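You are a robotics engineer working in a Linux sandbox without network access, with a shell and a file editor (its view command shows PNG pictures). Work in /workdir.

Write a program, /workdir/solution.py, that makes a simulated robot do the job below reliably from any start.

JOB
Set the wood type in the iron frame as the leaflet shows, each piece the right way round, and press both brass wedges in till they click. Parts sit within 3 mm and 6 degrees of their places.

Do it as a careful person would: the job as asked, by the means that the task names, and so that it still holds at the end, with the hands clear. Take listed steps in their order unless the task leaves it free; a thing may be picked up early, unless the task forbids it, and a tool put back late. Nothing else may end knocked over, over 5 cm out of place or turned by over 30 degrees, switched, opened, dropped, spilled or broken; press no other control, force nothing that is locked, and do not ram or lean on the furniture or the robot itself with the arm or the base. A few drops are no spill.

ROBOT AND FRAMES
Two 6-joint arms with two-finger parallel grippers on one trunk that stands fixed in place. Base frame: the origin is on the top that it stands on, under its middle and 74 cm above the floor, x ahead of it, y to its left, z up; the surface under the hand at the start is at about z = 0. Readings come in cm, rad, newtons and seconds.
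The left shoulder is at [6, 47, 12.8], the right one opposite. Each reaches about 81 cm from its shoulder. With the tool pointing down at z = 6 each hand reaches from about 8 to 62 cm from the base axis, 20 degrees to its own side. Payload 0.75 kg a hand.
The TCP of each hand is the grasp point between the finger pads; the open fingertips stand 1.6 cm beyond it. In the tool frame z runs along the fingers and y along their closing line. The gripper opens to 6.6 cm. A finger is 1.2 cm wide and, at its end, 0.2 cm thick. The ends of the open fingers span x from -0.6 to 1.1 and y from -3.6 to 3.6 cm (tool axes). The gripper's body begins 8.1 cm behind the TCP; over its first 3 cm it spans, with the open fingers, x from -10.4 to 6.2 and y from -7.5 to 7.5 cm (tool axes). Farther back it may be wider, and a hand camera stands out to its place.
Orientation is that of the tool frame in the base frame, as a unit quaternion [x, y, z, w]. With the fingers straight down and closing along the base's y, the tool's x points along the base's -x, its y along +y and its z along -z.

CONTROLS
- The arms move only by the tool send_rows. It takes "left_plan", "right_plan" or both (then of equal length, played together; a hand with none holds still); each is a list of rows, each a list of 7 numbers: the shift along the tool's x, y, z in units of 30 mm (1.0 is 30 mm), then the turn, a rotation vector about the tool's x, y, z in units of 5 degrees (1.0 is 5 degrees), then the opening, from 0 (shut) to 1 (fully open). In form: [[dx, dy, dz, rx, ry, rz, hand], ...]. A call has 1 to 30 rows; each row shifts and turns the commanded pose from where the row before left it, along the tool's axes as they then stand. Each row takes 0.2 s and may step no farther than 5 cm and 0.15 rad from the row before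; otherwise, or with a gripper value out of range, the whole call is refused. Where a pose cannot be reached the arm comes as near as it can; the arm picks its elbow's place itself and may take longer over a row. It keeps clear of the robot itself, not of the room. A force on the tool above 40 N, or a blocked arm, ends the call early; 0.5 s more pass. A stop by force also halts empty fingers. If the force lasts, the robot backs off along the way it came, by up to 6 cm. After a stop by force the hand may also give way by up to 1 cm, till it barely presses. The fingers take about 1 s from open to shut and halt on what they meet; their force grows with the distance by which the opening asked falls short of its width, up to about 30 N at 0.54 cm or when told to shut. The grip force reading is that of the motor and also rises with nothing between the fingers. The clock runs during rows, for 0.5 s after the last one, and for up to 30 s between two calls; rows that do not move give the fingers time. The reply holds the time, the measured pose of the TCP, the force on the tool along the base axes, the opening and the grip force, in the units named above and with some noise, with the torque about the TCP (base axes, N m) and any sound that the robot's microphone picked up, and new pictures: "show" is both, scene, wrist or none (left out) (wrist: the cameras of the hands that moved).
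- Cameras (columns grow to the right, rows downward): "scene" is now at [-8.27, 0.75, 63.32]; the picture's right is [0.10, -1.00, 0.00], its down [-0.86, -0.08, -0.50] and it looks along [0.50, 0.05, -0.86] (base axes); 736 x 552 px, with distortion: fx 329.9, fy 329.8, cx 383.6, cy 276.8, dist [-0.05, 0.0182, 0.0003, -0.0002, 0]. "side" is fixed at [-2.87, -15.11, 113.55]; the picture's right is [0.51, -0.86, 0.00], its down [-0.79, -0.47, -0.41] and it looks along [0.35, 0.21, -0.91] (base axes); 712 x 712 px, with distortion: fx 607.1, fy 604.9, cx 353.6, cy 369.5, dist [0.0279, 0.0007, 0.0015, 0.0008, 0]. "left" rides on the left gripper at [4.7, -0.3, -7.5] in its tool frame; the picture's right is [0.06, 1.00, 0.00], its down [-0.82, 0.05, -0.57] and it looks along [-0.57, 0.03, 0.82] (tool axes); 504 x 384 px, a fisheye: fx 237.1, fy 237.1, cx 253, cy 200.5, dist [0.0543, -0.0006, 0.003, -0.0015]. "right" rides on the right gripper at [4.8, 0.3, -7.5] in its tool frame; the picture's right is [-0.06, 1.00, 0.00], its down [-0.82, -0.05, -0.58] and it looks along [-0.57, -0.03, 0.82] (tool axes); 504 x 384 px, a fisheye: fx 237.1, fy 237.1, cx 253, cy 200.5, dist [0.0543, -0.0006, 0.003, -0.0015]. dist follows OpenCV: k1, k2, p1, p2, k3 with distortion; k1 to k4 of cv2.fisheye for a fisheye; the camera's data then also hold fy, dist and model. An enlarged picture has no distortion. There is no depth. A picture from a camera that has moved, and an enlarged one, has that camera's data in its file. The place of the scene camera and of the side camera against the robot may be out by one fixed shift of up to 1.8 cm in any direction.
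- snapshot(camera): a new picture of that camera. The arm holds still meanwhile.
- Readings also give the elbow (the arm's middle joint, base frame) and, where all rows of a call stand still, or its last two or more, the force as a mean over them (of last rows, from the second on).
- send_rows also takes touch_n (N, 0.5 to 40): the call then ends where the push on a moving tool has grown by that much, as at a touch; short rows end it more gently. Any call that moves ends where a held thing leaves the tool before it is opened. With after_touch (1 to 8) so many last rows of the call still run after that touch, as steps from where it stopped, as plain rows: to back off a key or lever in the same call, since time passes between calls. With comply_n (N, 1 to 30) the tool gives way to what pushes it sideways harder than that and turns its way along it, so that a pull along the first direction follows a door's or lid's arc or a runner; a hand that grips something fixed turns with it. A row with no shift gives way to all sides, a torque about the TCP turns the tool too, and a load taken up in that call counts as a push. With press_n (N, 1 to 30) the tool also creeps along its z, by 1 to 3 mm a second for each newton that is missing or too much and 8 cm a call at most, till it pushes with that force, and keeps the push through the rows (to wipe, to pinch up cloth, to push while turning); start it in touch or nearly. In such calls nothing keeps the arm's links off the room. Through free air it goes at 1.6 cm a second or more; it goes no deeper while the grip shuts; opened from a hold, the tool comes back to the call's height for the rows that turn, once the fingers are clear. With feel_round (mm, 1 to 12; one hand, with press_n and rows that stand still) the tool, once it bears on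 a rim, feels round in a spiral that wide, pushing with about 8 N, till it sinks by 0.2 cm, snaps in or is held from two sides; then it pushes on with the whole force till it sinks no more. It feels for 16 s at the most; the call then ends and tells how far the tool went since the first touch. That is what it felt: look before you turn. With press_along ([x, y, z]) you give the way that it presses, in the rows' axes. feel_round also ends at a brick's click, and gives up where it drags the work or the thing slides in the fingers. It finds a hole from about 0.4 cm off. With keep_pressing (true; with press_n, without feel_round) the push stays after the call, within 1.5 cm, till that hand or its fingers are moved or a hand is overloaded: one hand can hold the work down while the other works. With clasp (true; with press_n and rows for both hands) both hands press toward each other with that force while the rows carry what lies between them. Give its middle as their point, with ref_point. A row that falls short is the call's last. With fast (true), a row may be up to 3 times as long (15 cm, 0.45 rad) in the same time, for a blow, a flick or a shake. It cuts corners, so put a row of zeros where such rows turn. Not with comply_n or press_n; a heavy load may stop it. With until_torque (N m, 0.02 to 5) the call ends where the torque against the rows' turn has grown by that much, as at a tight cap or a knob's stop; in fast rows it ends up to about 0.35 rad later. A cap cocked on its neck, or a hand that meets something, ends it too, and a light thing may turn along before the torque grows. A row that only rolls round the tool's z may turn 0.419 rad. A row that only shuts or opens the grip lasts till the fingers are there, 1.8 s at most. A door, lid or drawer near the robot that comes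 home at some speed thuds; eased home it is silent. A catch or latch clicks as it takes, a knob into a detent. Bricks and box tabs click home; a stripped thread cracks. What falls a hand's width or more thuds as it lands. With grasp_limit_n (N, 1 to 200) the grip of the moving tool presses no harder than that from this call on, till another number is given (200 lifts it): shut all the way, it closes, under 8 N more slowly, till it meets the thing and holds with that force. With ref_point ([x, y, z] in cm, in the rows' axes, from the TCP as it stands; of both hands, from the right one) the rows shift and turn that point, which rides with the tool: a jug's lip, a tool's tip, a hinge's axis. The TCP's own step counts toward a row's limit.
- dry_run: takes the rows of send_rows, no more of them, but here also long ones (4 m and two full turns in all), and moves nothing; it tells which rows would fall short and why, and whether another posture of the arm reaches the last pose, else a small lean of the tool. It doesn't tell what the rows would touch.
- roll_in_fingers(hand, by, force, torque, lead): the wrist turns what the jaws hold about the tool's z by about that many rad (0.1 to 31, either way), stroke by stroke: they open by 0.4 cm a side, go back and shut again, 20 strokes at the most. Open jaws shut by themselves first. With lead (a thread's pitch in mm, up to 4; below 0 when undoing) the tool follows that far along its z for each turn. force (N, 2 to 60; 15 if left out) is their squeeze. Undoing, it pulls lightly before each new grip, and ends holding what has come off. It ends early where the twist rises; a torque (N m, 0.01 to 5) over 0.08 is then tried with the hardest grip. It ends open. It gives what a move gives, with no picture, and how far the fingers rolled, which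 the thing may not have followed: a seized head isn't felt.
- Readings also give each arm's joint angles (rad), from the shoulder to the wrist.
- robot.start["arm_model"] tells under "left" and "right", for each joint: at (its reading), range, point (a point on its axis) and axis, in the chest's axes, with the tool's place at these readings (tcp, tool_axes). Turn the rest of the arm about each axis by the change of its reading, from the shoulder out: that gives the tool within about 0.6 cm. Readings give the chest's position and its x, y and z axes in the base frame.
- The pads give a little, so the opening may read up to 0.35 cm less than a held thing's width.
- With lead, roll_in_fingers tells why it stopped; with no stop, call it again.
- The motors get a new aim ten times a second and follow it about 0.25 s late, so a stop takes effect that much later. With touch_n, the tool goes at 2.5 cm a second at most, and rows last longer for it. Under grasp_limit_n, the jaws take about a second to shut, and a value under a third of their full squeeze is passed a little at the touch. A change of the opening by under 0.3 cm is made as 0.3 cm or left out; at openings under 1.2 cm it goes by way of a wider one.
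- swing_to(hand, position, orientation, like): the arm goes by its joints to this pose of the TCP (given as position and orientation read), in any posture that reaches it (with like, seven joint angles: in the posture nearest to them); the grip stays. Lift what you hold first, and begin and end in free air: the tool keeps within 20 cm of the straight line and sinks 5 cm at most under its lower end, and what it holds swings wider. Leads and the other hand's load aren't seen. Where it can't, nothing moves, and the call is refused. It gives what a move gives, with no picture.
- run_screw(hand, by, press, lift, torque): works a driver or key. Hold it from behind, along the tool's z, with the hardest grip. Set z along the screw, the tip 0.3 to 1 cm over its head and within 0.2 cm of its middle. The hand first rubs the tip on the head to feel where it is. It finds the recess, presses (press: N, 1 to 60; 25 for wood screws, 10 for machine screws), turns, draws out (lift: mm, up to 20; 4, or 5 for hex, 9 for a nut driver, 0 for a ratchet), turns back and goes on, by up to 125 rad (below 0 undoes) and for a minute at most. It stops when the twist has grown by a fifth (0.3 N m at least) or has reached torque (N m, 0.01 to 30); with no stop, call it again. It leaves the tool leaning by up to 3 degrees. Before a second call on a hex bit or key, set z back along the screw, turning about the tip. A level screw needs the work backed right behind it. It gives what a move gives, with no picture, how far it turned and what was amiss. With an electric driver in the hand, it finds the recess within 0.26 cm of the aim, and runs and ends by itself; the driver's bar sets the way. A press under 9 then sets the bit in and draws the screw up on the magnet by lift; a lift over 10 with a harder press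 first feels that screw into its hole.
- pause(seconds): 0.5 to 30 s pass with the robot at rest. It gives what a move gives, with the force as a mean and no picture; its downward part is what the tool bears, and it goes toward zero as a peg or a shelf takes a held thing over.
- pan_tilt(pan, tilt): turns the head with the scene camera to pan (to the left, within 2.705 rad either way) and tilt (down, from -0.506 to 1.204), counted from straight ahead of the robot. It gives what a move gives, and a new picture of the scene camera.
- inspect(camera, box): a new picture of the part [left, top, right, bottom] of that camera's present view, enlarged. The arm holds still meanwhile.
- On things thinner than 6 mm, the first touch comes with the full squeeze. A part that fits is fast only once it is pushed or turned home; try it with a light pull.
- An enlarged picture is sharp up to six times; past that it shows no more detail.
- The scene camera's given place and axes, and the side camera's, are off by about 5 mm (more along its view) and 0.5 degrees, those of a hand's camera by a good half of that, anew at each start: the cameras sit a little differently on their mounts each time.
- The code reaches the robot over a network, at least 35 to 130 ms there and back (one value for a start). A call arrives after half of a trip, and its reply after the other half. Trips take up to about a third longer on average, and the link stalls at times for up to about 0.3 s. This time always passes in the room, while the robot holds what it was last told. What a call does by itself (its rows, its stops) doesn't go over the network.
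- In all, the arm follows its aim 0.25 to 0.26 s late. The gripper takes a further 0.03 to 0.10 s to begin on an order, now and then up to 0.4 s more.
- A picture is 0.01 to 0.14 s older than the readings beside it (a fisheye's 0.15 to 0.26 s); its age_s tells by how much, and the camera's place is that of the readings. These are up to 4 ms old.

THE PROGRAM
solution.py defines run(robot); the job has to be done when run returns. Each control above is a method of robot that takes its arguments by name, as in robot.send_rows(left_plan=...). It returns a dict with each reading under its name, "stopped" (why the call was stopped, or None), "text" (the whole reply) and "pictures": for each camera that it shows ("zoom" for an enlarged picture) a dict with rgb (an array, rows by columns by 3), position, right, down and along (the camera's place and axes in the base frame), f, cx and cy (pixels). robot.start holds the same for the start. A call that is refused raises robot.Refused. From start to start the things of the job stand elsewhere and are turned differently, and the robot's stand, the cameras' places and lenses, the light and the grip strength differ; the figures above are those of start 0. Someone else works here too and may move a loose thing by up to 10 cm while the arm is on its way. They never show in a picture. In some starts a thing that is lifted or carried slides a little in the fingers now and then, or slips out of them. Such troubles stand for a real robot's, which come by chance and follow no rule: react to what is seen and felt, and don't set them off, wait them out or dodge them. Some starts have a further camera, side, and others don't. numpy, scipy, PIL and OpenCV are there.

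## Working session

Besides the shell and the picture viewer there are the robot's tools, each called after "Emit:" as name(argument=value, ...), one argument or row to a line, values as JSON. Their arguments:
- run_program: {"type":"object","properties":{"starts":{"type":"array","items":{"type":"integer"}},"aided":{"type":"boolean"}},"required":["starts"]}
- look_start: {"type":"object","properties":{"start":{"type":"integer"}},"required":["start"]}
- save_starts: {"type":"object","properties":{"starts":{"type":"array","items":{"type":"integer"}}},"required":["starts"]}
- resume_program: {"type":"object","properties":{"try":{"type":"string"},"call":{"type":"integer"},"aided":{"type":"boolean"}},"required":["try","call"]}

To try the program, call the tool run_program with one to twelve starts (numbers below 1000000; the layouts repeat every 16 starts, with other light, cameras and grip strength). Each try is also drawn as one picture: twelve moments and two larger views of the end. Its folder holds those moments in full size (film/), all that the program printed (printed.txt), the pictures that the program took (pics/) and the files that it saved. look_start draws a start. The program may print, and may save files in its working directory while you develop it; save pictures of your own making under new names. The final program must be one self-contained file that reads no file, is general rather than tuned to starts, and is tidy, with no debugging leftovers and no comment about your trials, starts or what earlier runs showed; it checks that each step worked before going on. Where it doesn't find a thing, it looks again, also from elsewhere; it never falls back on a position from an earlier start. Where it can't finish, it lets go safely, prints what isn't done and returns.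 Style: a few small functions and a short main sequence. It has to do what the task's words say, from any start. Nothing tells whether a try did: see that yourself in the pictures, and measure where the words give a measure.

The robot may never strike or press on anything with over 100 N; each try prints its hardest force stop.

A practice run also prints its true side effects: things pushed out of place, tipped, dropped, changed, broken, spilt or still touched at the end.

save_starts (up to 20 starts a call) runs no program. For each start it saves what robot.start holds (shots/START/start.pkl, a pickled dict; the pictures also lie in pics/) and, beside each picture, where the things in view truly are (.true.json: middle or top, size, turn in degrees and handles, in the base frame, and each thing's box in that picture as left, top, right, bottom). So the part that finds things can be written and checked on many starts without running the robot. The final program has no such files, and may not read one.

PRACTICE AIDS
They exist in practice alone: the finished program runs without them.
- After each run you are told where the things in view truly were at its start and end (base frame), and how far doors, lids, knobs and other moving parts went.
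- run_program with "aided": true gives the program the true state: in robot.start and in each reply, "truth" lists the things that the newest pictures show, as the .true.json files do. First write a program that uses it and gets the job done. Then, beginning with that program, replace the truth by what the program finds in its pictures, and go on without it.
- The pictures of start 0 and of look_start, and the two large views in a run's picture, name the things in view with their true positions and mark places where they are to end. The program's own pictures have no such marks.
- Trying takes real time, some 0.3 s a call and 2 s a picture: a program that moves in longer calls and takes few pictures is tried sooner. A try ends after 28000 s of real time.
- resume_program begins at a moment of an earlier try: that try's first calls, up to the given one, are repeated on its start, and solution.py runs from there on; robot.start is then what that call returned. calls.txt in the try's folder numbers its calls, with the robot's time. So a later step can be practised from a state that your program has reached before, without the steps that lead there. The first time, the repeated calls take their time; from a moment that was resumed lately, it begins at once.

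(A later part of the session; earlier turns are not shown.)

```bash
cd /workdir && wc -l src/*.py && cat src/d_arm.py src/f_bench.py
```

```text
    21 src/0_head.py
   125 src/a_geometry.py
   182 src/b_vision.py
   143 src/c_things.py
   215 src/d_arm.py
   203 src/e_finding.py
   234 src/f_bench.py
   234 src/g_planning.py
   628 src/h_actions.py
  1985 total
# ---------------------------------------------------------------- one arm

UPPER_ARM, FOREARM, HAND, BEND = math.hypot(5.955, 30), 30.0, 19.97, math.atan2(5.955, 30)
LOWEST = np.array([-2.0, -1.7, 0.45, -2.0, 0.3, -2.95])
HIGHEST = np.array([2.0, 1.15, 2.9, 2.0, 2.12, 2.95])
SLACK = np.array([4.5, 1.5, 2.5, 2.5, 2.5, 4]) / 1000  # a joint sticks, and is left alone, within this of its aim
ERROR_SPREAD = np.r_[[0.05] * 6, [1.0] * 3, [0.015] * 3, [0.1] * 3, [0.004] * 3]
DOWN = np.diag([-1.0, 1, -1])


class Trouble(Exception):
    """A step did not work out; it may be tried again."""


class Arm:
    """An arm with soft joints. Poses are those of the hand's axes, as they truly stand in the room.

    `errors` holds the joints' offsets, the base's shift and the hand's, as learnt from views of the frame.
    The arm is `adrift` once it has kept missing its aim, so that its command and `bias` can't be trusted."""

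    def __init__(self, robot, side):
        self.robot, self.side = robot, side
        self.shoulder = np.array([6, 47 if side == 'left' else -47, 12.8])
        self.sightings, self.calibrated, self.bias, self.click = [], False, np.zeros((6, 2)), False
        self.set_errors(np.zeros(18))
        self.take(robot.start)
        self.given_mount = inv(self.read_pose) @ View(robot.start['pictures'][side]).pose
        self.mount = inv(TIP) @ self.given_mount
        self.opening, self.parked = FULL_WIDTH, False
        self.held, self.hold, self.first_hold = None, None, None
        self.command, self.aim, self.way, self.driven = None, self.joints, np.ones(6), np.zeros(6, bool)
        self.expected, self.adrift = self.joints, False

    def take(self, reply):
        turn = Rotation.from_quat(reply[self.side + '_orientation']).as_matrix()
        self.read_pose = pose(reply[self.side + '_position'], turn)
        self.joints = self.solve(self.read_pose)
        self.width, self.force = reply[self.side + '_width'], np.array(reply[self.side + '_force'])
        self.click |= any(sound in (reply.get('heard') or '') for sound in ('snap', 'click'))
        return reply

    def tool(self, q):
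        """The TCP's pose as the motors would read it."""
        waist = rot('z', q[0])
        forearm = waist @ rot('y', q[1] + q[2])
        turn = forearm @ rot('z', q[3]) @ rot('y', q[4]) @ rot('z', q[5])
        return pose(self.elbow(q) + FOREARM * forearm[:, 2] + HAND * turn[:, 2], turn)

    def elbow(self, q):
        out, up = math.sin(q[1] + BEND), math.cos(q[1] + BEND)
        return self.shoulder + UPPER_ARM * np.array([out * math.cos(q[0]), out * math.sin(q[0]), up])

    def solve(self, T):
        """The joints, elbow up, that `tool` turns into T; stretched out where T is too far."""
        x, y, z = T[:3, 3] - HAND * T[:3, 2] - self.shoulder
        cosine = (x * x + y * y + z * z - UPPER_ARM ** 2 - FOREARM ** 2) / (2 * UPPER_ARM * FOREARM)
        bend = math.acos(min(1, max(-1, cosine)))
        lift = math.atan2(math.hypot(x, y), z) - math.atan2(FOREARM * math.sin(bend), UPPER_ARM + FOREARM * cosine)
        M = (rot('z', math.atan2(y, x)) @ rot('y', lift + bend)).T @ T[:3, :3]
        return np.array([math.atan2(y, x), lift - BEND, bend + BEND, math.atan2(M[1, 2], M[0, 2]),
                         math.acos(min(1, max(-1, M[2, 2]))), math.atan2(M[2, 1], -M[2, 0])])

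    def set_errors(self, errors):
        self.errors, self.base, self.tip = errors, twist(errors[6:12]), TIP @ twist(errors[12:])

    def hand(self, q):
        return self.base @ self.tool(q + self.errors[:6]) @ self.tip

    def joints_for(self, T):
        return self.solve(inv(self.base) @ T @ inv(self.tip)) - self.errors[:6]

    def reaches(self, q):
        return bool(((q > LOWEST) & (q < HIGHEST)).all())

    @property
    def pose(self):
        return self.hand(self.joints)

    def line(self, start, end, step):
        """Joints along a straight, eased move, at most `step` cm apart."""
        A, B = self.tool(start), self.tool(end)
        turned = np.abs(end - start)
        length = max(np.linalg.norm(B[:3, 3] - A[:3, 3]) / step, (turned[0] + turned[3:].sum()) / min(0.09, step / 15))
        path = []
        for t in (1 - np.cos(np.linspace(0, np.pi, 2 + int(1.6 * length))[1:])) / 2:
            T = A + (B - A) * t
            T[:3, 2] = unit(T[:3, 2])
            path.append(np.r_[self.solve(T)[:5], start[5] + (end[5] - start[5]) * t])
        return path

    def lag(self, q):
        """How far each joint rests from its command after moving the way it last did."""
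        forearm = math.sin(q[1] + q[2])
        load = (UPPER_ARM * math.sin(q[1] + BEND) + 18 * forearm) / 40
        sag = np.array([0, 2 + 17 * load, 10 * forearm, 0, 0, 0])
        friction = np.array([2.8, 3.5 + 12 * abs(load), 2 + 7.5 * abs(forearm), 3.7, 3.7, 3.7])
        return (sag - self.way * friction) / 1000 + self.bias[range(6), (self.way > 0).astype(int)]

    def steer(self, path, wrist_only):
        """Commands that make the joints follow a path; the wrist makes up for large joints that stay stuck."""
        stuck = ((np.abs(np.array(path) - self.joints).max(0) < SLACK) | wrist_only) & (np.arange(6) < 3)
        commands, command, at = [], self.command, self.joints
        self.driven = np.zeros(6, bool)
        for q in path:
            wanted, q = self.hand(q)[:2, 3], np.where(stuck, self.joints, q)
            got = self.hand(q)[:2, 3]
            J = np.column_stack([self.hand(q + d)[:2, 3] - got for d in 1e-4 * np.eye(6)[3:5]]) / 1e-4
            q[3:5] += np.linalg.solve(J.T @ J + 10 * np.eye(2), J.T @ (wanted - got))
            moves = (np.abs(q - at) > SLACK) | (self.driven & ((q - at) * self.way > 0))
            self.way, at = np.where(moves, np.sign(q - at), self.way), np.where(moves, q, at)
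            self.driven |= moves
            command = np.where(self.driven, at - self.lag(at), command)
            commands.append(command)
        self.expected = at
        return commands

    def rows(self, start, end):
        """The row that takes the command from some joints to others, or several if one would be too long."""
        step = untwist(inv(self.tool(start)) @ self.tool(end))
        if np.linalg.norm(step[:3]) > 4.8 or np.linalg.norm(step[3:]) > 0.145:
            return self.rows(start, (start + end) / 2) + self.rows((start + end) / 2, end)
        return [[*step[:3] / 3, *step[3:] / np.radians(5), self.opening / FULL_WIDTH]]

    def follow(self, path, wrist_only=False, **options):
        """Send the rows for a path of joints, and return the last reply."""
        if self.command is None:
            self.anchor()
        commands = [self.command] + self.steer(path, wrist_only)
        rows = [row for start, end in zip(commands, commands[1:]) for row in self.rows(start, end)]
        self.command, self.aim, self.parked = commands[-1], path[-1], False
        for first in range(0, len(rows), 30):
            reply = self.send(rows[first:first + 30], **options)
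        return reply

    def send(self, rows, **options):
        try:
            reply = self.take(self.robot.send_rows(**{self.side + '_plan': rows}, show='none', **options))
        except self.robot.Refused as refusal:
            reply = {'stopped': refusal}
        if reply['stopped'] or 'out of reach' in reply['text']:
            self.start_afresh()
            raise Trouble(f"the {self.side} arm was stopped: {reply['stopped'] or 'out of reach'}")
        return reply

    def start_afresh(self):
        """Go on from where the arm is, not from where it was sent."""
        self.command, self.aim = None, self.joints

    def anchor(self):
        """Rows count from the commanded pose, so give the arm a command that is known."""
        self.command = self.joints - self.lag(self.joints)
        T = self.tool(self.command)
        self.take(self.robot.swing_to(hand=self.side, position=list(T[:3, 3]),
                                      orientation=list(Rotation.from_matrix(T[:3, :3]).as_quat())))

    def glide(self, *poses, step=0.6, **options):
        """Go straight through poses, whatever is touched on the way."""
        path = [self.aim]
        for q in map(self.joints_for, poses):
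            q[5] = path[-1][5] + wrap(q[5] - path[-1][5])
            path += self.line(path[-1], q, step)
        return self.follow(path[1:], **options)

    def settle(self):
        """In free air, correct till the hand is where it was sent; small misses are left to the wrist."""
        for _ in range(4):
            missed = np.where(self.driven, self.joints - self.expected, 0)
            side = range(6), (self.way > 0).astype(int)
            self.bias[side] = np.clip(self.bias[side] + 0.5 * missed, -0.008, 0.008)
            self.driven[:] = False
            trace('settle', self.side, self.miss(), missed * 1000)  #D
            aside, high = np.linalg.norm(self.miss()[:2]), abs(self.miss()[2])
            if aside < 0.1 and high < 0.22:
                return
            self.follow([self.aim] * 2, wrist_only=aside < 0.3 and high < 0.22)
        self.adrift |= np.abs(missed).max() > 0.015
        trace('adrift', self.adrift)  #D

    def miss(self):
        """How far the fingertips are from where they were sent."""
        return self.pose[:3, 3] - self.hand(self.aim)[:3, 3]

    def set_fingers(self, opening):
        self.opening = float(np.clip(opening, 0, FULL_WIDTH))
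        return self.send([[0] * 6 + [self.opening / FULL_WIDTH]] * 3)

    def look(self, box=None):
        """A view from the hand; it also holds the joints from which it was taken, and what the fingers may hide."""
        reply = self.robot.inspect(camera=self.side, box=box) if box else self.robot.snapshot(camera=self.side)
        view = View(reply['pictures']['zoom' if box else self.side])
        view.joints = self.solve(view.pose @ inv(self.given_mount))
        view.fingers = [(finger_cover(round(self.width, 1)), inv(self.mount))]
        return view

    def camera(self, view):
        return self.hand(view.joints) @ self.mount

    def note(self, joints, fit):
        """Keep a sighting of the frame: the joints, the hand's pose in the frame's axes, and how far to trust it."""
        seen = inv(fit.pose) @ inv(self.mount)
        lever = np.kron(np.eye(2), seen[:3, :3])
        lever[:3, 3:] = np.cross(seen[:3, 3], seen[:3, :3].T).T
        spread = np.linalg.inv(0.3 * fit.information + 1e-3 * np.eye(6))
        spread += lever @ np.diag([0.05] * 3 + [0.003] * 3) ** 2 @ lever.T
        self.sightings.append((joints, seen, np.linalg.inv(np.linalg.cholesky(spread))))

    def learn(self, frame):
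        """Fit `errors` to all sightings of the frame."""
        def misfit(errors):
            self.set_errors(errors)
            return np.concatenate([weights @ untwist(seen @ inv(self.hand(q)) @ frame)
                                   for q, seen, weights in self.sightings] + [errors / ERROR_SPREAD])

        best = least_squares(misfit, self.errors, loss='soft_l1', f_scale=2, x_scale=ERROR_SPREAD, max_nfev=8)
        self.set_errors(best.x)
# ---------------------------------------------------------------- the table and what stands on it

PANS, HEAD_TILT = (0.0, 0.6, -0.6), 1.0
MAP_LOW, MAP_HIGH, MAP_SCALE = (-10, -85), (85, 85), 3
CARD_SLOPE, CARD_HEIGHT, CLUTTER_HEIGHT = 3.0, 28.0, 2.5
FRAME_BOXES = np.array([(solid.corners.min(0), solid.corners.max(0)) for solid in FRAME.solids])


def off_the_robot(points):
    """Whether points keep off the trunk and the bases of the arms."""
    x, y, z = points.T
    return not ((np.hypot(x, y) < np.where(z < 4, 5.5, 4)) | ((np.hypot(x - 6, np.abs(y) - 47) < 8.5) & (z < 16))).any()


class Bench:
    """All that is known of the table: the frame's pose, the pieces, and the heights of what is in the way."""

    def __init__(self, robot):
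        self.robot, self.pieces = robot, leaflet_pieces()
        self.arms = [Arm(robot, side) for side in ('left', 'right')]
        self.frame, self.heights, self.mat = None, None, None

    def other(self, arm):
        return self.arms[arm is self.arms[0]]

    def heard_click(self):
        """Whether a click has been heard since this was last asked."""
        heard = any(arm.click for arm in self.arms)
        for arm in self.arms:
            arm.click = False
        return heard

    def known(self, but=None):
        """The frame and the pieces that have been found, as (shape, pose)."""
        return [(FRAME, self.frame)] + [(p.shape, p.pose) for p in self.pieces if p.pose is not None and p is not but]

    def bodies(self, camera, but=None, frame=False, sticks=False):
        """What the known pieces may hide, and the frame and sticks if asked for, as (shape, pose) in camera axes."""
        known = [(p.shape if sticks and p.kind == 'stick' else p.cover, p.pose)
                 for p in self.pieces if p.pose is not None and p is not but]
        return [(shape, inv(camera) @ T) for shape, T in known + [(FRAME, self.frame)] * frame]

    def on_stone(self, point, margin=0.0):
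        low, high = FRAME_BOXES[0]
        xy = apply(inv(self.frame), (*point[:2], 0))[:2]
        return bool(((xy > low[:2] - margin) & (xy < high[:2] + margin)).all())

    def is_set(self, piece):
        """Whether a piece stands in the frame the right way round, near enough to be pushed to its place."""
        if piece.pose is None:
            return False
        at = inv(self.frame) @ piece.pose
        low, high = np.sort([piece.seat[:2, 3], piece.goal[:2, 3]], axis=0)
        near = ((at[:2, 3] > low - 0.9) & (at[:2, 3] < high + 0.9)).all() and abs(at[2, 3] - piece.goal[2, 3]) < 0.35
        turn = wrap(yaw_of(at) - yaw_of(piece.goal), np.pi if piece.symmetric else 2 * np.pi)
        return bool(near and at[2, 2] > 0.99 and abs(turn) < 0.2)

    def is_astray(self, piece):
        """Whether a piece lies on the frame or its stone, but not in its place."""
        return piece.pose is not None and self.on_stone(piece.pose[:3, 3]) and not self.is_set(piece)

    def sits_true(self, piece):
        """Whether a piece is within 3 mm and 6 degrees of its place; a stick is held there by its neighbours."""
        if not self.is_set(piece):
            return False
        off = inv(piece.goal) @ inv(self.frame) @ piece.pose
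        return piece.kind == 'stick' or (np.hypot(*off[:2, 3]) < 0.3 and abs(wrap(yaw_of(off), np.pi)) < np.radians(6))

    def scene_view(self, pan):
        """A view from the head, and the camera's pose as the frame in it tells."""
        view = View(self.robot.pan_tilt(pan=pan, tilt=HEAD_TILT)['pictures']['scene'])
        frame = self.frame
        if frame is None:
            turns = [flat(35, 0, STONE_TOP, yaw) for yaw in np.radians(np.arange(-135, -44, 3))]
            frame = Chart(view, view.pose, (5, -60), (70, 60), 2, level=STONE_TOP).match(FRAME, turns)[2]
        spread = [1.5, 1.5, 1.5, 0.015, 0.015, 0.03]
        fit = search(view, FRAME, inv(view.pose) @ frame, 0.03, spread, self.bodies(view.pose))
        trace('scene', pan, fit.share)  #D
        if fit.share < 0.5:
            return view, view.pose
        if self.frame is None:
            seen = view.pose @ fit.pose
            self.frame = flat(*seen[:2, 3], STONE_TOP, yaw_of(seen))
        return view, self.frame @ inv(fit.pose)

    def zoom(self, view, camera, low, high):
        corners = [(x, y, z) for x in (low[0], high[0]) for y in (low[1], high[1]) for z in (0, 3)]
        box = view.box_round(apply(inv(camera), corners), 0.2)
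        return View(self.robot.inspect(camera='scene', box=box)['pictures']['zoom'])

    def map_table(self):
        """Find the frame, and map the cards, which lean back from their feet, and the other clutter."""
        for pan in PANS + PANS[:1]:
            view, camera = self.scene_view(pan)
            if self.frame is not None and pan == 0:
                break
        if self.frame is None:
            raise Trouble('the iron frame was not found')
        chart = Chart(view, camera, MAP_LOW, MAP_HIGH, MAP_SCALE).blank(self.known())

        def broad(cells, size):
            square = np.ones((int(size * MAP_SCALE) | 1,) * 2)
            return cv2.morphologyEx(cells.astype(np.uint8), cv2.MORPH_OPEN, square) > 0

        clutter = broad(chart.chances[..., STONE:].sum(-1) > 0.5, 6.5)
        cards = clutter & broad(chart.chances[..., STONE] > 0.5, 1.5) & (chart.places[..., 0] > 30)
        behind = np.cumsum(np.maximum.accumulate(cards, axis=1), axis=1) / MAP_SCALE
        self.heights = np.maximum(np.minimum(behind * CARD_SLOPE, CARD_HEIGHT), clutter * CLUTTER_HEIGHT)
        places = chart.places[broad(chart.chances[..., TABLE] > 0.5, 3)][:, :2]
        self.mat = places.min(0), places.max(0)

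    def check_frame(self):
        """Forget the pose of any piece that should be in the frame and is not seen there; returns the close-up."""
        view, camera = self.scene_view(0)
        corners = apply(self.frame, FRAME.corners)[:, :2]
        low, high = corners.min(0), corners.max(0)
        view = self.zoom(view, camera, low, high)
        fit = Fit(view, FRAME, inv(camera) @ self.frame, [0.5] * 3 + [0.008] * 3, self.bodies(camera))
        camera, shares = self.frame @ inv(fit.pose), {}
        trace('check', fit.share, fit.count)  #D
        keep('frame', fit.pose)  #D
        for piece in sorted(filter(self.is_set, self.pieces), key=lambda piece: piece.kind == 'stick'):
            others = [(shape, inv(camera) @ T) for shape, T in self.known(but=piece)]
            piece.pose, seen = fit_resting(view, camera, piece, [piece.pose], others, doubt=0.15)
            shares[piece] = seen.share
            keep('piece', piece.name, seen.pose)  #D
        chart = Chart(view, camera, low, high, 7, level=STONE_TOP + BODY)
        depth, agreement = chart.compare(self.known())
        for piece, share in shares.items():
            shown = np.isfinite(depth) & (chart.compare([(piece.shape, piece.pose)])[0] == depth)
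            trace('   check', piece.name, share, agreement[shown].mean(), untwist(inv(piece.goal) @ inv(self.frame) @ piece.pose) * [1, 1, 1, 57, 57, 57])  #D
            if agreement[shown].sum() <= (1 - share) * shown.sum():
                piece.pose = None
        return view, camera, low, high

    def survey(self):
        """Find all pieces that are not in their places, from as many sides as it takes."""
        close_ups = [self.check_frame()]
        for piece in self.pieces:
            piece.pose = piece.pose if self.is_set(piece) else None
        self.recognise(*close_ups[0], USUAL_RESTS, 0.68)
        for pan in PANS:
            if self.missing():
                close_ups += self.scan(*self.scene_view(pan))
        for needed, close_up in product((0.6, 0.45), close_ups):
            self.recognise(*close_up, ALL_RESTS, needed)

    def scan(self, view, camera):
        """Try each patch of colour in a view for missing pieces that lie as usual; returns the close-ups."""
        close_ups, blobs = [], Chart(view, camera, MAP_LOW, MAP_HIGH, MAP_SCALE).blank(self.known()).blobs()
        for low, high, on_mat in sorted(blobs, key=lambda blob: -blob[2]):
            middle, low, high = (low + high) / 2, low - 2.5, high + 2.5
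            known = any(p.pose is not None and np.linalg.norm(p.pose[:2, 3] - middle) < 1.2 for p in self.pieces)
            on_table = (middle > self.mat[0] + 1).all() and (middle < self.mat[1] - 1).all()
            if self.missing() and on_table and not known and (on_mat > 0.25 or self.on_stone(middle, 3)):
                close_ups.append((view if view.fingers else self.zoom(view, camera, low, high), camera, low, high))
                self.recognise(*close_ups[-1], USUAL_RESTS, 0.68)
        return close_ups

    def missing(self):
        return [piece for piece in self.pieces if piece.pose is None]

    def recognise(self, view, camera, low, high, rests, needed):
        """Give a pose to each missing piece that an enlarged view shows between two corners."""
        chart = Chart(view, camera, low, high, 7).blank(self.known())
        floor = STONE_TOP * self.on_stone((low + high) / 2)
        while self.missing() and chart.coloured_area() > 4:
            fitting = [p for p in self.missing() if not p.long or max(high - low) > 18]
            for group in ([p for p in fitting if p.long], [p for p in fitting if not p.long]):
                finds = [(*chart.match_piece(p, rests[p.kind], floor), p) for p in group]
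                finds.sort(key=lambda find: (-find[0], abs((inv(self.frame) @ find[2] - find[3].goal)[1, 3])))
                trace('match', [(p.name, round(area, 1), round(share, 2)) for area, share, _, p in finds[:2]])  #D
                if finds and finds[0][1] > needed:
                    break
            else:
                return
            _, _, T, piece = finds[0]
            others = self.bodies(camera, frame=True)
            T, fit = fit_resting(view, camera, piece, [T], others, doubt=0)
            fits = [(T, fit) if abs(P[2, 3] - T[2, 3]) < 0.3 else fit_resting(view, camera, piece, [P], others)
                    for P in self.ways_to_lie(piece, T, chart)]
            T, fit = max(fits, key=lambda pair: pair[1].merit + 0.1 * lies_flat(piece, pair[0]))
            trace('   found', piece.name, T[:3, 3], T[2, :3], *[fit.merit for _, fit in fits])  #D
            if fit.merit < 0.35 * needed:
                return
            piece.pose, piece.suspect = T, piece.suspect or rests is ALL_RESTS
            chart.blank([(piece.shape, piece.pose)])

    def ways_to_lie(self, piece, T, chart):
        """The lowest and the highest pose in which a piece that looks level at T in a chart could be at rest."""
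        heights, sight = resting(piece, T[:3, :3], 0, 0, 0)[2, 3] + np.arange(0, 4.6, 0.25), chart.eye - T[:3, 3]
        known = self.known(but=piece)
        poses = [settled(piece, pose(sight * (z - T[2, 3]) / sight[2]) @ T, known) for z in heights]
        misses = np.abs([P[2, 3] - z for P, z in zip(poses, heights)])
        low, high = (poses[k] for k in np.flatnonzero(misses < misses.min() + 0.13)[[0, -1]])
        for P in [low, high][:1 + (high[2, 3] > low[2, 3] + 0.3)]:
            for _ in range(2 * (piece.long and not lies_flat(piece, P))):  # a slope looks like a turn
                P = chart.match(piece.shape, [swivelled(P, turn) for turn in np.arange(-0.2, 0.21, 0.025)])[2]
                P = settled(piece, levelled(piece, P), known)
            yield P

    def obstacles(self, but=None):
        """The frame's bars and the pieces as boxes: the inverse of each pose, and half of each size."""
        boxes = [(self.frame @ pose((low + high) / 2), (high - low) / 2) for low, high in FRAME_BOXES]
        boxes += [(p.pose, p.size / 2) for p in self.pieces if p.pose is not None and p is not but]
        return np.array([inv(T) for T, _ in boxes]), np.array([half for _, half in boxes])

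    def clearance(self, points, obstacles):
        """The least distance of points from the table and the boxes on it."""
        low = points[points[:, 2] < 8]
        if not len(low):
            return 3.0
        inverses, halves = obstacles
        return min(low[:, 2].min(), (np.abs(apply_all(inverses, low)) - halves[:, None]).max(-1).min())

    def in_the_open(self, points):
        """Whether points keep off the cards, the clutter and the sides of the table."""
        cells = np.clip((points[:, :2] - MAP_LOW) * MAP_SCALE, 0, np.array(self.heights.shape[::-1]) - 1).astype(int)
        (_, y, z), heights = points.T, self.heights[cells[:, 1], cells[:, 0]]
        return not (((heights > 0) & (z < heights + 0.5)) | (y < self.mat[0][1]) | (y > self.mat[1][1] + 5)).any()

    def allows(self, arm, q, opening, obstacles, finger_gap=0.12, load=None):
        """Whether the arm may stand at these joints; `load` holds points of a carried piece, in the hand's axes."""
        if not arm.reaches(q):
            return False
        T = arm.hand(q)
        fingers, body = (apply(T, points) for points in hand_points(round(opening, 1)))
        if load is not None:
            fingers = np.vstack([fingers, apply(T, load)])
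        forearm = np.linspace(apply(T, (0, 0, -HAND)), arm.elbow(q), 6)
        points = np.vstack([fingers, body, forearm - (0, 0, 4)])
        return (np.hypot(*forearm[:, :2].T).min() > 9 and off_the_robot(apply(inv(arm.base), points))
                and self.in_the_open(points) and self.clearance(fingers, obstacles) > finger_gap
                and self.clearance(body, obstacles) > 0.8)
```

```bash
cd /workdir && cat src/g_planning.py
```

```text
# ---------------------------------------------------------------- choosing grips and routes

CARRY_HEIGHT, HANDOVER_HEIGHT = 7.0, 16.0  # of the fingertips over the table
MOST_MOVES = 12  # of one piece
RELAY_COST = 2.8  # of an extra move, on the scale of `strain`
HALF_TURN, BACK = flat(0, 0, 0, np.pi), pose((0, 0, -5))
Move = namedtuple('Move', 'cost arm grip opening target finish')


def grip_pose(point, closing, approach):
    return pose(point, np.column_stack([np.cross(closing, approach), closing, approach]))


def grip_width(piece, grip):
    return np.abs(grip[:3, 1]) @ piece.size


def lean_of(T):
    return math.acos(np.clip(-T[2, 2], -1, 1))


def plumb(T):
    """The hand's pose T turned about its closing line till the fingers point down."""
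    return grip_pose(T[:3, 3], unit(T[:3, 1] * (1, 1, 0)), (0, 0, -1))


def carry_height(piece):
    return CARRY_HEIGHT + 2 * bool(piece and piece.long)


def carried(T, piece=None):
    return raised(T, max(2.0, carry_height(piece) - T[2, 3]))


def setting_grips(piece):
    """The hand's poses, in the piece's axes, that leave room to set the piece in the frame."""
    if piece.kind == 'wedge':
        for side, lean in product((1, -1), np.radians([0, 20, -20, 40, -40, 45, -45])):
            grip = grip_pose((0, 0, 0.3), (side, 0, 0), rot('x', lean) @ (0, 0, -1))
            if grip[2, 0] > -0.4:
                yield grip
        return
    height = dict(stick=0.55, strip=1.3, block=1.15)[piece.kind] - piece.size[2] / 2
    places = (0, 3, -3) if piece.long else (0,)
    for side, lean, x in product((1, -1), np.radians([0, 11, -11, 22, -22, 33, -33]), places):
        yield grip_pose((x, 0, height + 0.5 * abs(math.sin(lean))), (0, side, 0), rot('y', lean) @ (0, 0, -1))


def loose_grips(piece):
    """The hand's poses, in the piece's axes, for moving the piece on the table or rolling it onto another face."""
    for axis, side, quarter, lean in product(range(3), (1, -1), range(4), (0, 19, 38, 52, 71)):
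        approach = rot('xyz'[axis], np.radians(90 * quarter + lean)) @ np.eye(3)[axis - 1]
        for x in (0, 3, -3, 6, -6) if piece.long else (0,):
            if piece.size[axis] < 5.5:
                yield grip_pose((x, 0, 0) + 0.3 * approach, side * np.eye(3)[axis], approach)


def strain(arm, T):
    """A cost for leaning the hand and stretching the arm."""
    return 2 * lean_of(T) + 12 * max(0, 1.2 - arm.joints_for(T)[2]) ** 2


def wariness(piece, arm, grip):
    """A cost for an arm, and more so for a grip, that has failed with the piece before."""
    return sum(0.5 + np.allclose(move.grip, grip) for move in piece.failed if move.arm is arm)


def points_down(T):
    return abs(T[2, 1]) < 0.45 and lean_of(T) < 0.95


def clears_table(T):
    return points_down(T) and apply(T, hand_points(FULL_WIDTH)[1])[:, 2].min() > 0.9


def room_for(bench, arm, T, opening, obstacles, gap=0.12):
    """Whether the hand can come down to pose T with this opening."""
    if not (points_down(T) and arm.reaches(arm.joints_for(T))):
        return False
    return all(bench.allows(arm, arm.joints_for(P), opening, obstacles, gap) for P in (T, raised(T, 1.5), carried(T)))


def opening_for(bench, arm, T, width, obstacles):
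    """The widest useful opening with which the hand can come down to T, if any."""
    for spare in (1.6, 1.0, 0.6):
        if room_for(bench, arm, T, min(FULL_WIDTH, width + spare), obstacles):
            return min(FULL_WIDTH, width + spare)
    return None


def ways_in(bench, piece, obstacles):
    """All the ways in which a hand can set the piece, as moves that are yet to be given an opening."""
    for arm, grip, turn in product(bench.arms, setting_grips(piece), [np.eye(4), HALF_TURN][:1 + piece.symmetric]):
        seat = bench.frame @ piece.seat @ turn
        joints = arm.joints_for(seat @ grip)
        spare = abs(joints[5]) < 2.8 and joints[2] > 0.62
        if spare and room_for(bench, arm, seat @ grip, grip_width(piece, grip) + 0.4, obstacles, gap=-0.1):
            yield Move(strain(arm, seat @ grip) + 0.2 * abs(grip[0, 3]), arm, grip, None, seat, insert)


def side_grips(bench, arm, piece, T, rest, obstacles):
    """Grips that suit a piece on a given face, and keep the hand on its own side when the piece is at pose T."""
    points, side = np.vstack(hand_points(FULL_WIDTH)), np.sign(arm.shoulder[1])
    for grip in loose_grips(piece):
        if lean_of(pose(turn=rest) @ grip) < 0.7 and (side * apply(T @ grip, points)[:, 1]).min() > 2.5:
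            if all(bench.allows(arm, arm.joints_for(T @ P), FULL_WIDTH, obstacles) for P in (grip, grip @ BACK)):
                yield grip


def ways_to_roll(bench, piece, obstacles):
    """The ways to roll a long piece a quarter turn nearer to upright: each hand turns it by half of that."""
    now = levelled(piece, piece.pose)[:3, :3]
    for rest, way, x, arm in product([UPRIGHT] if quarter_turns(now) == 1 else ON_SIDE, (1, -1), (22, 28), bench.arms):
        along, up, taker = (way, 0, 0), unit(now[2] + rest[2]), bench.other(arm)
        T = pose((x, 0, HANDOVER_HEIGHT), np.array([np.cross(along, up), along, up]))
        takes = list(side_grips(bench, taker, piece, T, rest, obstacles))
        for grip, take in product(side_grips(bench, arm, piece, T, now, obstacles), takes):
            yield Move(strain(arm, T @ grip) + strain(taker, T @ take), arm, grip, None, T, partial(hand_over, take))


def direct_move(bench, piece, at, ways, obstacles):
    """The best of some ways, sorted by cost, that can begin with the piece at pose `at`, if any."""
    moves = []
    for way in ways:
        if moves and way.cost > min(move.cost for move in moves):
            break
        arm, T, width = way.arm, at @ way.grip, grip_width(piece, way.grip)
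        opening = opening_for(bench, arm, T, width, obstacles)
        if opening:
            roll = abs(arm.joints_for(T)[5] - arm.joints_for(way.target @ way.grip)[5])
            cost = way.cost + 0.3 * strain(arm, T) + 0.05 * roll + 0.5 * (width + 1.6 - opening)
            moves.append(way._replace(cost=cost, opening=opening))
    return min(moves, key=lambda move: move.cost, default=None)


def free_poses(bench, piece, rest, obstacles):
    """Poses on a given face on the open table; first those with ample room, and of these those near the frame."""
    for room, spots in ((2.5, product(range(14, 45, 5), range(-44, 45, 4))),
                        (1.2, product(range(12, 50, 4), range(-63, 64, 3)))):
        halo = np.vstack([piece.hull + shift for shift in np.r_[np.eye(3), -np.eye(3)] * room])
        spots = sorted(spots, key=lambda spot: (np.hypot(*spot) < 17, np.hypot(*(spot - bench.frame[:2, 3] + (6, 0)))))
        for (x, y), yaw in product(spots, np.radians([0, 90, 180, 270, 45, 135, 225, 315])):
            T = resting(piece, rest, x, y, yaw)
            points = apply(T, halo) * (1, 1, 0) + (0, 0, 1)
            if off_the_robot(points) and bench.in_the_open(points) and bench.clearance(points, obstacles) > 0.3:
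                yield T


def quarter_turns(T):
    return int(round(1 - T[2, 2]))


def holds_on(bench, piece, at, grips, obstacles):
    """(cost, arm, grip, opening) for those grips with which a hand can take the piece at pose `at`."""
    for arm, grip in product(bench.arms, grips):
        opening = opening_for(bench, arm, at @ grip, grip_width(piece, grip), obstacles)
        if opening:
            cost = strain(arm, at @ grip) + 0.2 * abs(grip[0, 3]) + wariness(piece, arm, grip)
            yield cost - 0.5 * (opening - grip_width(piece, grip)), arm, grip, opening


def relay_move(bench, piece, ways, obstacles):
    """The best move to a free spot from which the piece can go on in one of some ways.

    Failing that, one that turns it nearer to upright, or else one that brings it to where it can be so turned."""
    holds = sorted(holds_on(bench, piece, piece.pose, loose_grips(piece), obstacles), key=lambda hold: hold[0])
    now = levelled(piece, piece.pose)[:3, :3]
    better = [] if piece.long else ([], [UPRIGHT], ON_FLANK * (piece.kind == 'block') + ON_SIDE)[quarter_turns(now)]
    righting = [grip for grip in loose_grips(piece)
                if any(clears_table(resting(piece, rest, 0, 0, 0) @ grip) for rest in better)]
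    for rest, grips in [(rest, []) for rest in [now] + better] + [(now, righting)]:
        moves = []
        for T in islice(free_poses(bench, piece, rest, obstacles), 800):
            onward = direct_move(bench, piece, T, ways, obstacles)
            if onward or rest is not now or any(holds_on(bench, piece, T, grips, obstacles)):
                for cost, arm, grip, opening in holds:
                    if room_for(bench, arm, T @ grip, grip_width(piece, grip) + 1.0, obstacles):
                        cost += strain(arm, T @ grip) + (onward.cost if onward else 5) + 0.01 * len(moves)
                        moves.append(Move(cost, arm, grip, opening, T, put_down))
                        break
            if len(moves) > 25:
                break
        if moves:
            return min(moves, key=lambda move: move.cost)
    return None


def next_move(bench, piece, aside):
    """By way of the table if asked, if the piece lies askew, or if going straight on strains the arm much more."""
    obstacles = bench.obstacles(but=piece)
    ways = (ways_to_roll if piece.long and quarter_turns(piece.pose) else ways_in)(bench, piece, obstacles)
    ways = [way._replace(cost=way.cost + wariness(piece, way.arm, way.grip)) for way in ways]
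    ways.sort(key=lambda way: way.cost)
    move = None if aside else direct_move(bench, piece, piece.pose, ways, obstacles)
    if move is None or not lies_flat(piece, piece.pose):
        move = relay_move(bench, piece, ways, obstacles) or move
    elif move.cost > RELAY_COST and piece.moves < 2:
        relay = relay_move(bench, piece, ways, obstacles)
        move = relay if relay and relay.cost + RELAY_COST < move.cost else move
    if move is None:
        raise Trouble(f'no hand can get at the {piece.name}')
    return move


def route(bench, arm, end):
    """Joints along a free way to the joints `end`, if there is one."""
    start, obstacles = arm.aim, bench.obstacles(but=arm.held)
    load = apply(arm.hold, arm.held.hull) if arm.held else None
    opening = arm.width if arm.held else max(arm.width, arm.opening)

    def lifted(q, by):
        return np.r_[arm.joints_for(raised(arm.hand(q), by))[:5], q[5]]

    def over(x, y, z, q):
        return np.r_[arm.joints_for(pose((x, y, z), DOWN))[:5], q[5]]

    def length(stops):
        return sum(len(arm.line(a, b, 4)) + 3 for a, b in zip([start] + stops, stops + [end]))

    def detours():
        yield []
        yield from ([lifted(start, by), lifted(end, by)] for by in (2, 5))
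        spots = list(product((20, 28, 36), np.sign(arm.shoulder[1]) * np.arange(0, 51, 10), (9, 15)))
        yield from sorted(([over(*spot, (start + end) / 2)] for spot in spots), key=length)
        yield from sorted(([over(*spot, start), over(*spot, end)] for spot in spots), key=length)

    near = 0.05 + np.array([0.5 * (arm.hand(q)[2, 3] > CARRY_HEIGHT - 0.5) for q in (start, end)]).min()
    for stops in detours():
        path = [q for a, b in zip([start] + stops, stops + [end]) for q in arm.line(a, b, 3)]
        inner = [q for q in path if min(np.abs(q - start).max(), np.abs(q - end).max()) > 0.04]
        if all(bench.allows(arm, q, opening, obstacles, near, load) for q in inner):
            trace('route', arm.side, len(stops), len(path))  #D
            return path
    return None
```

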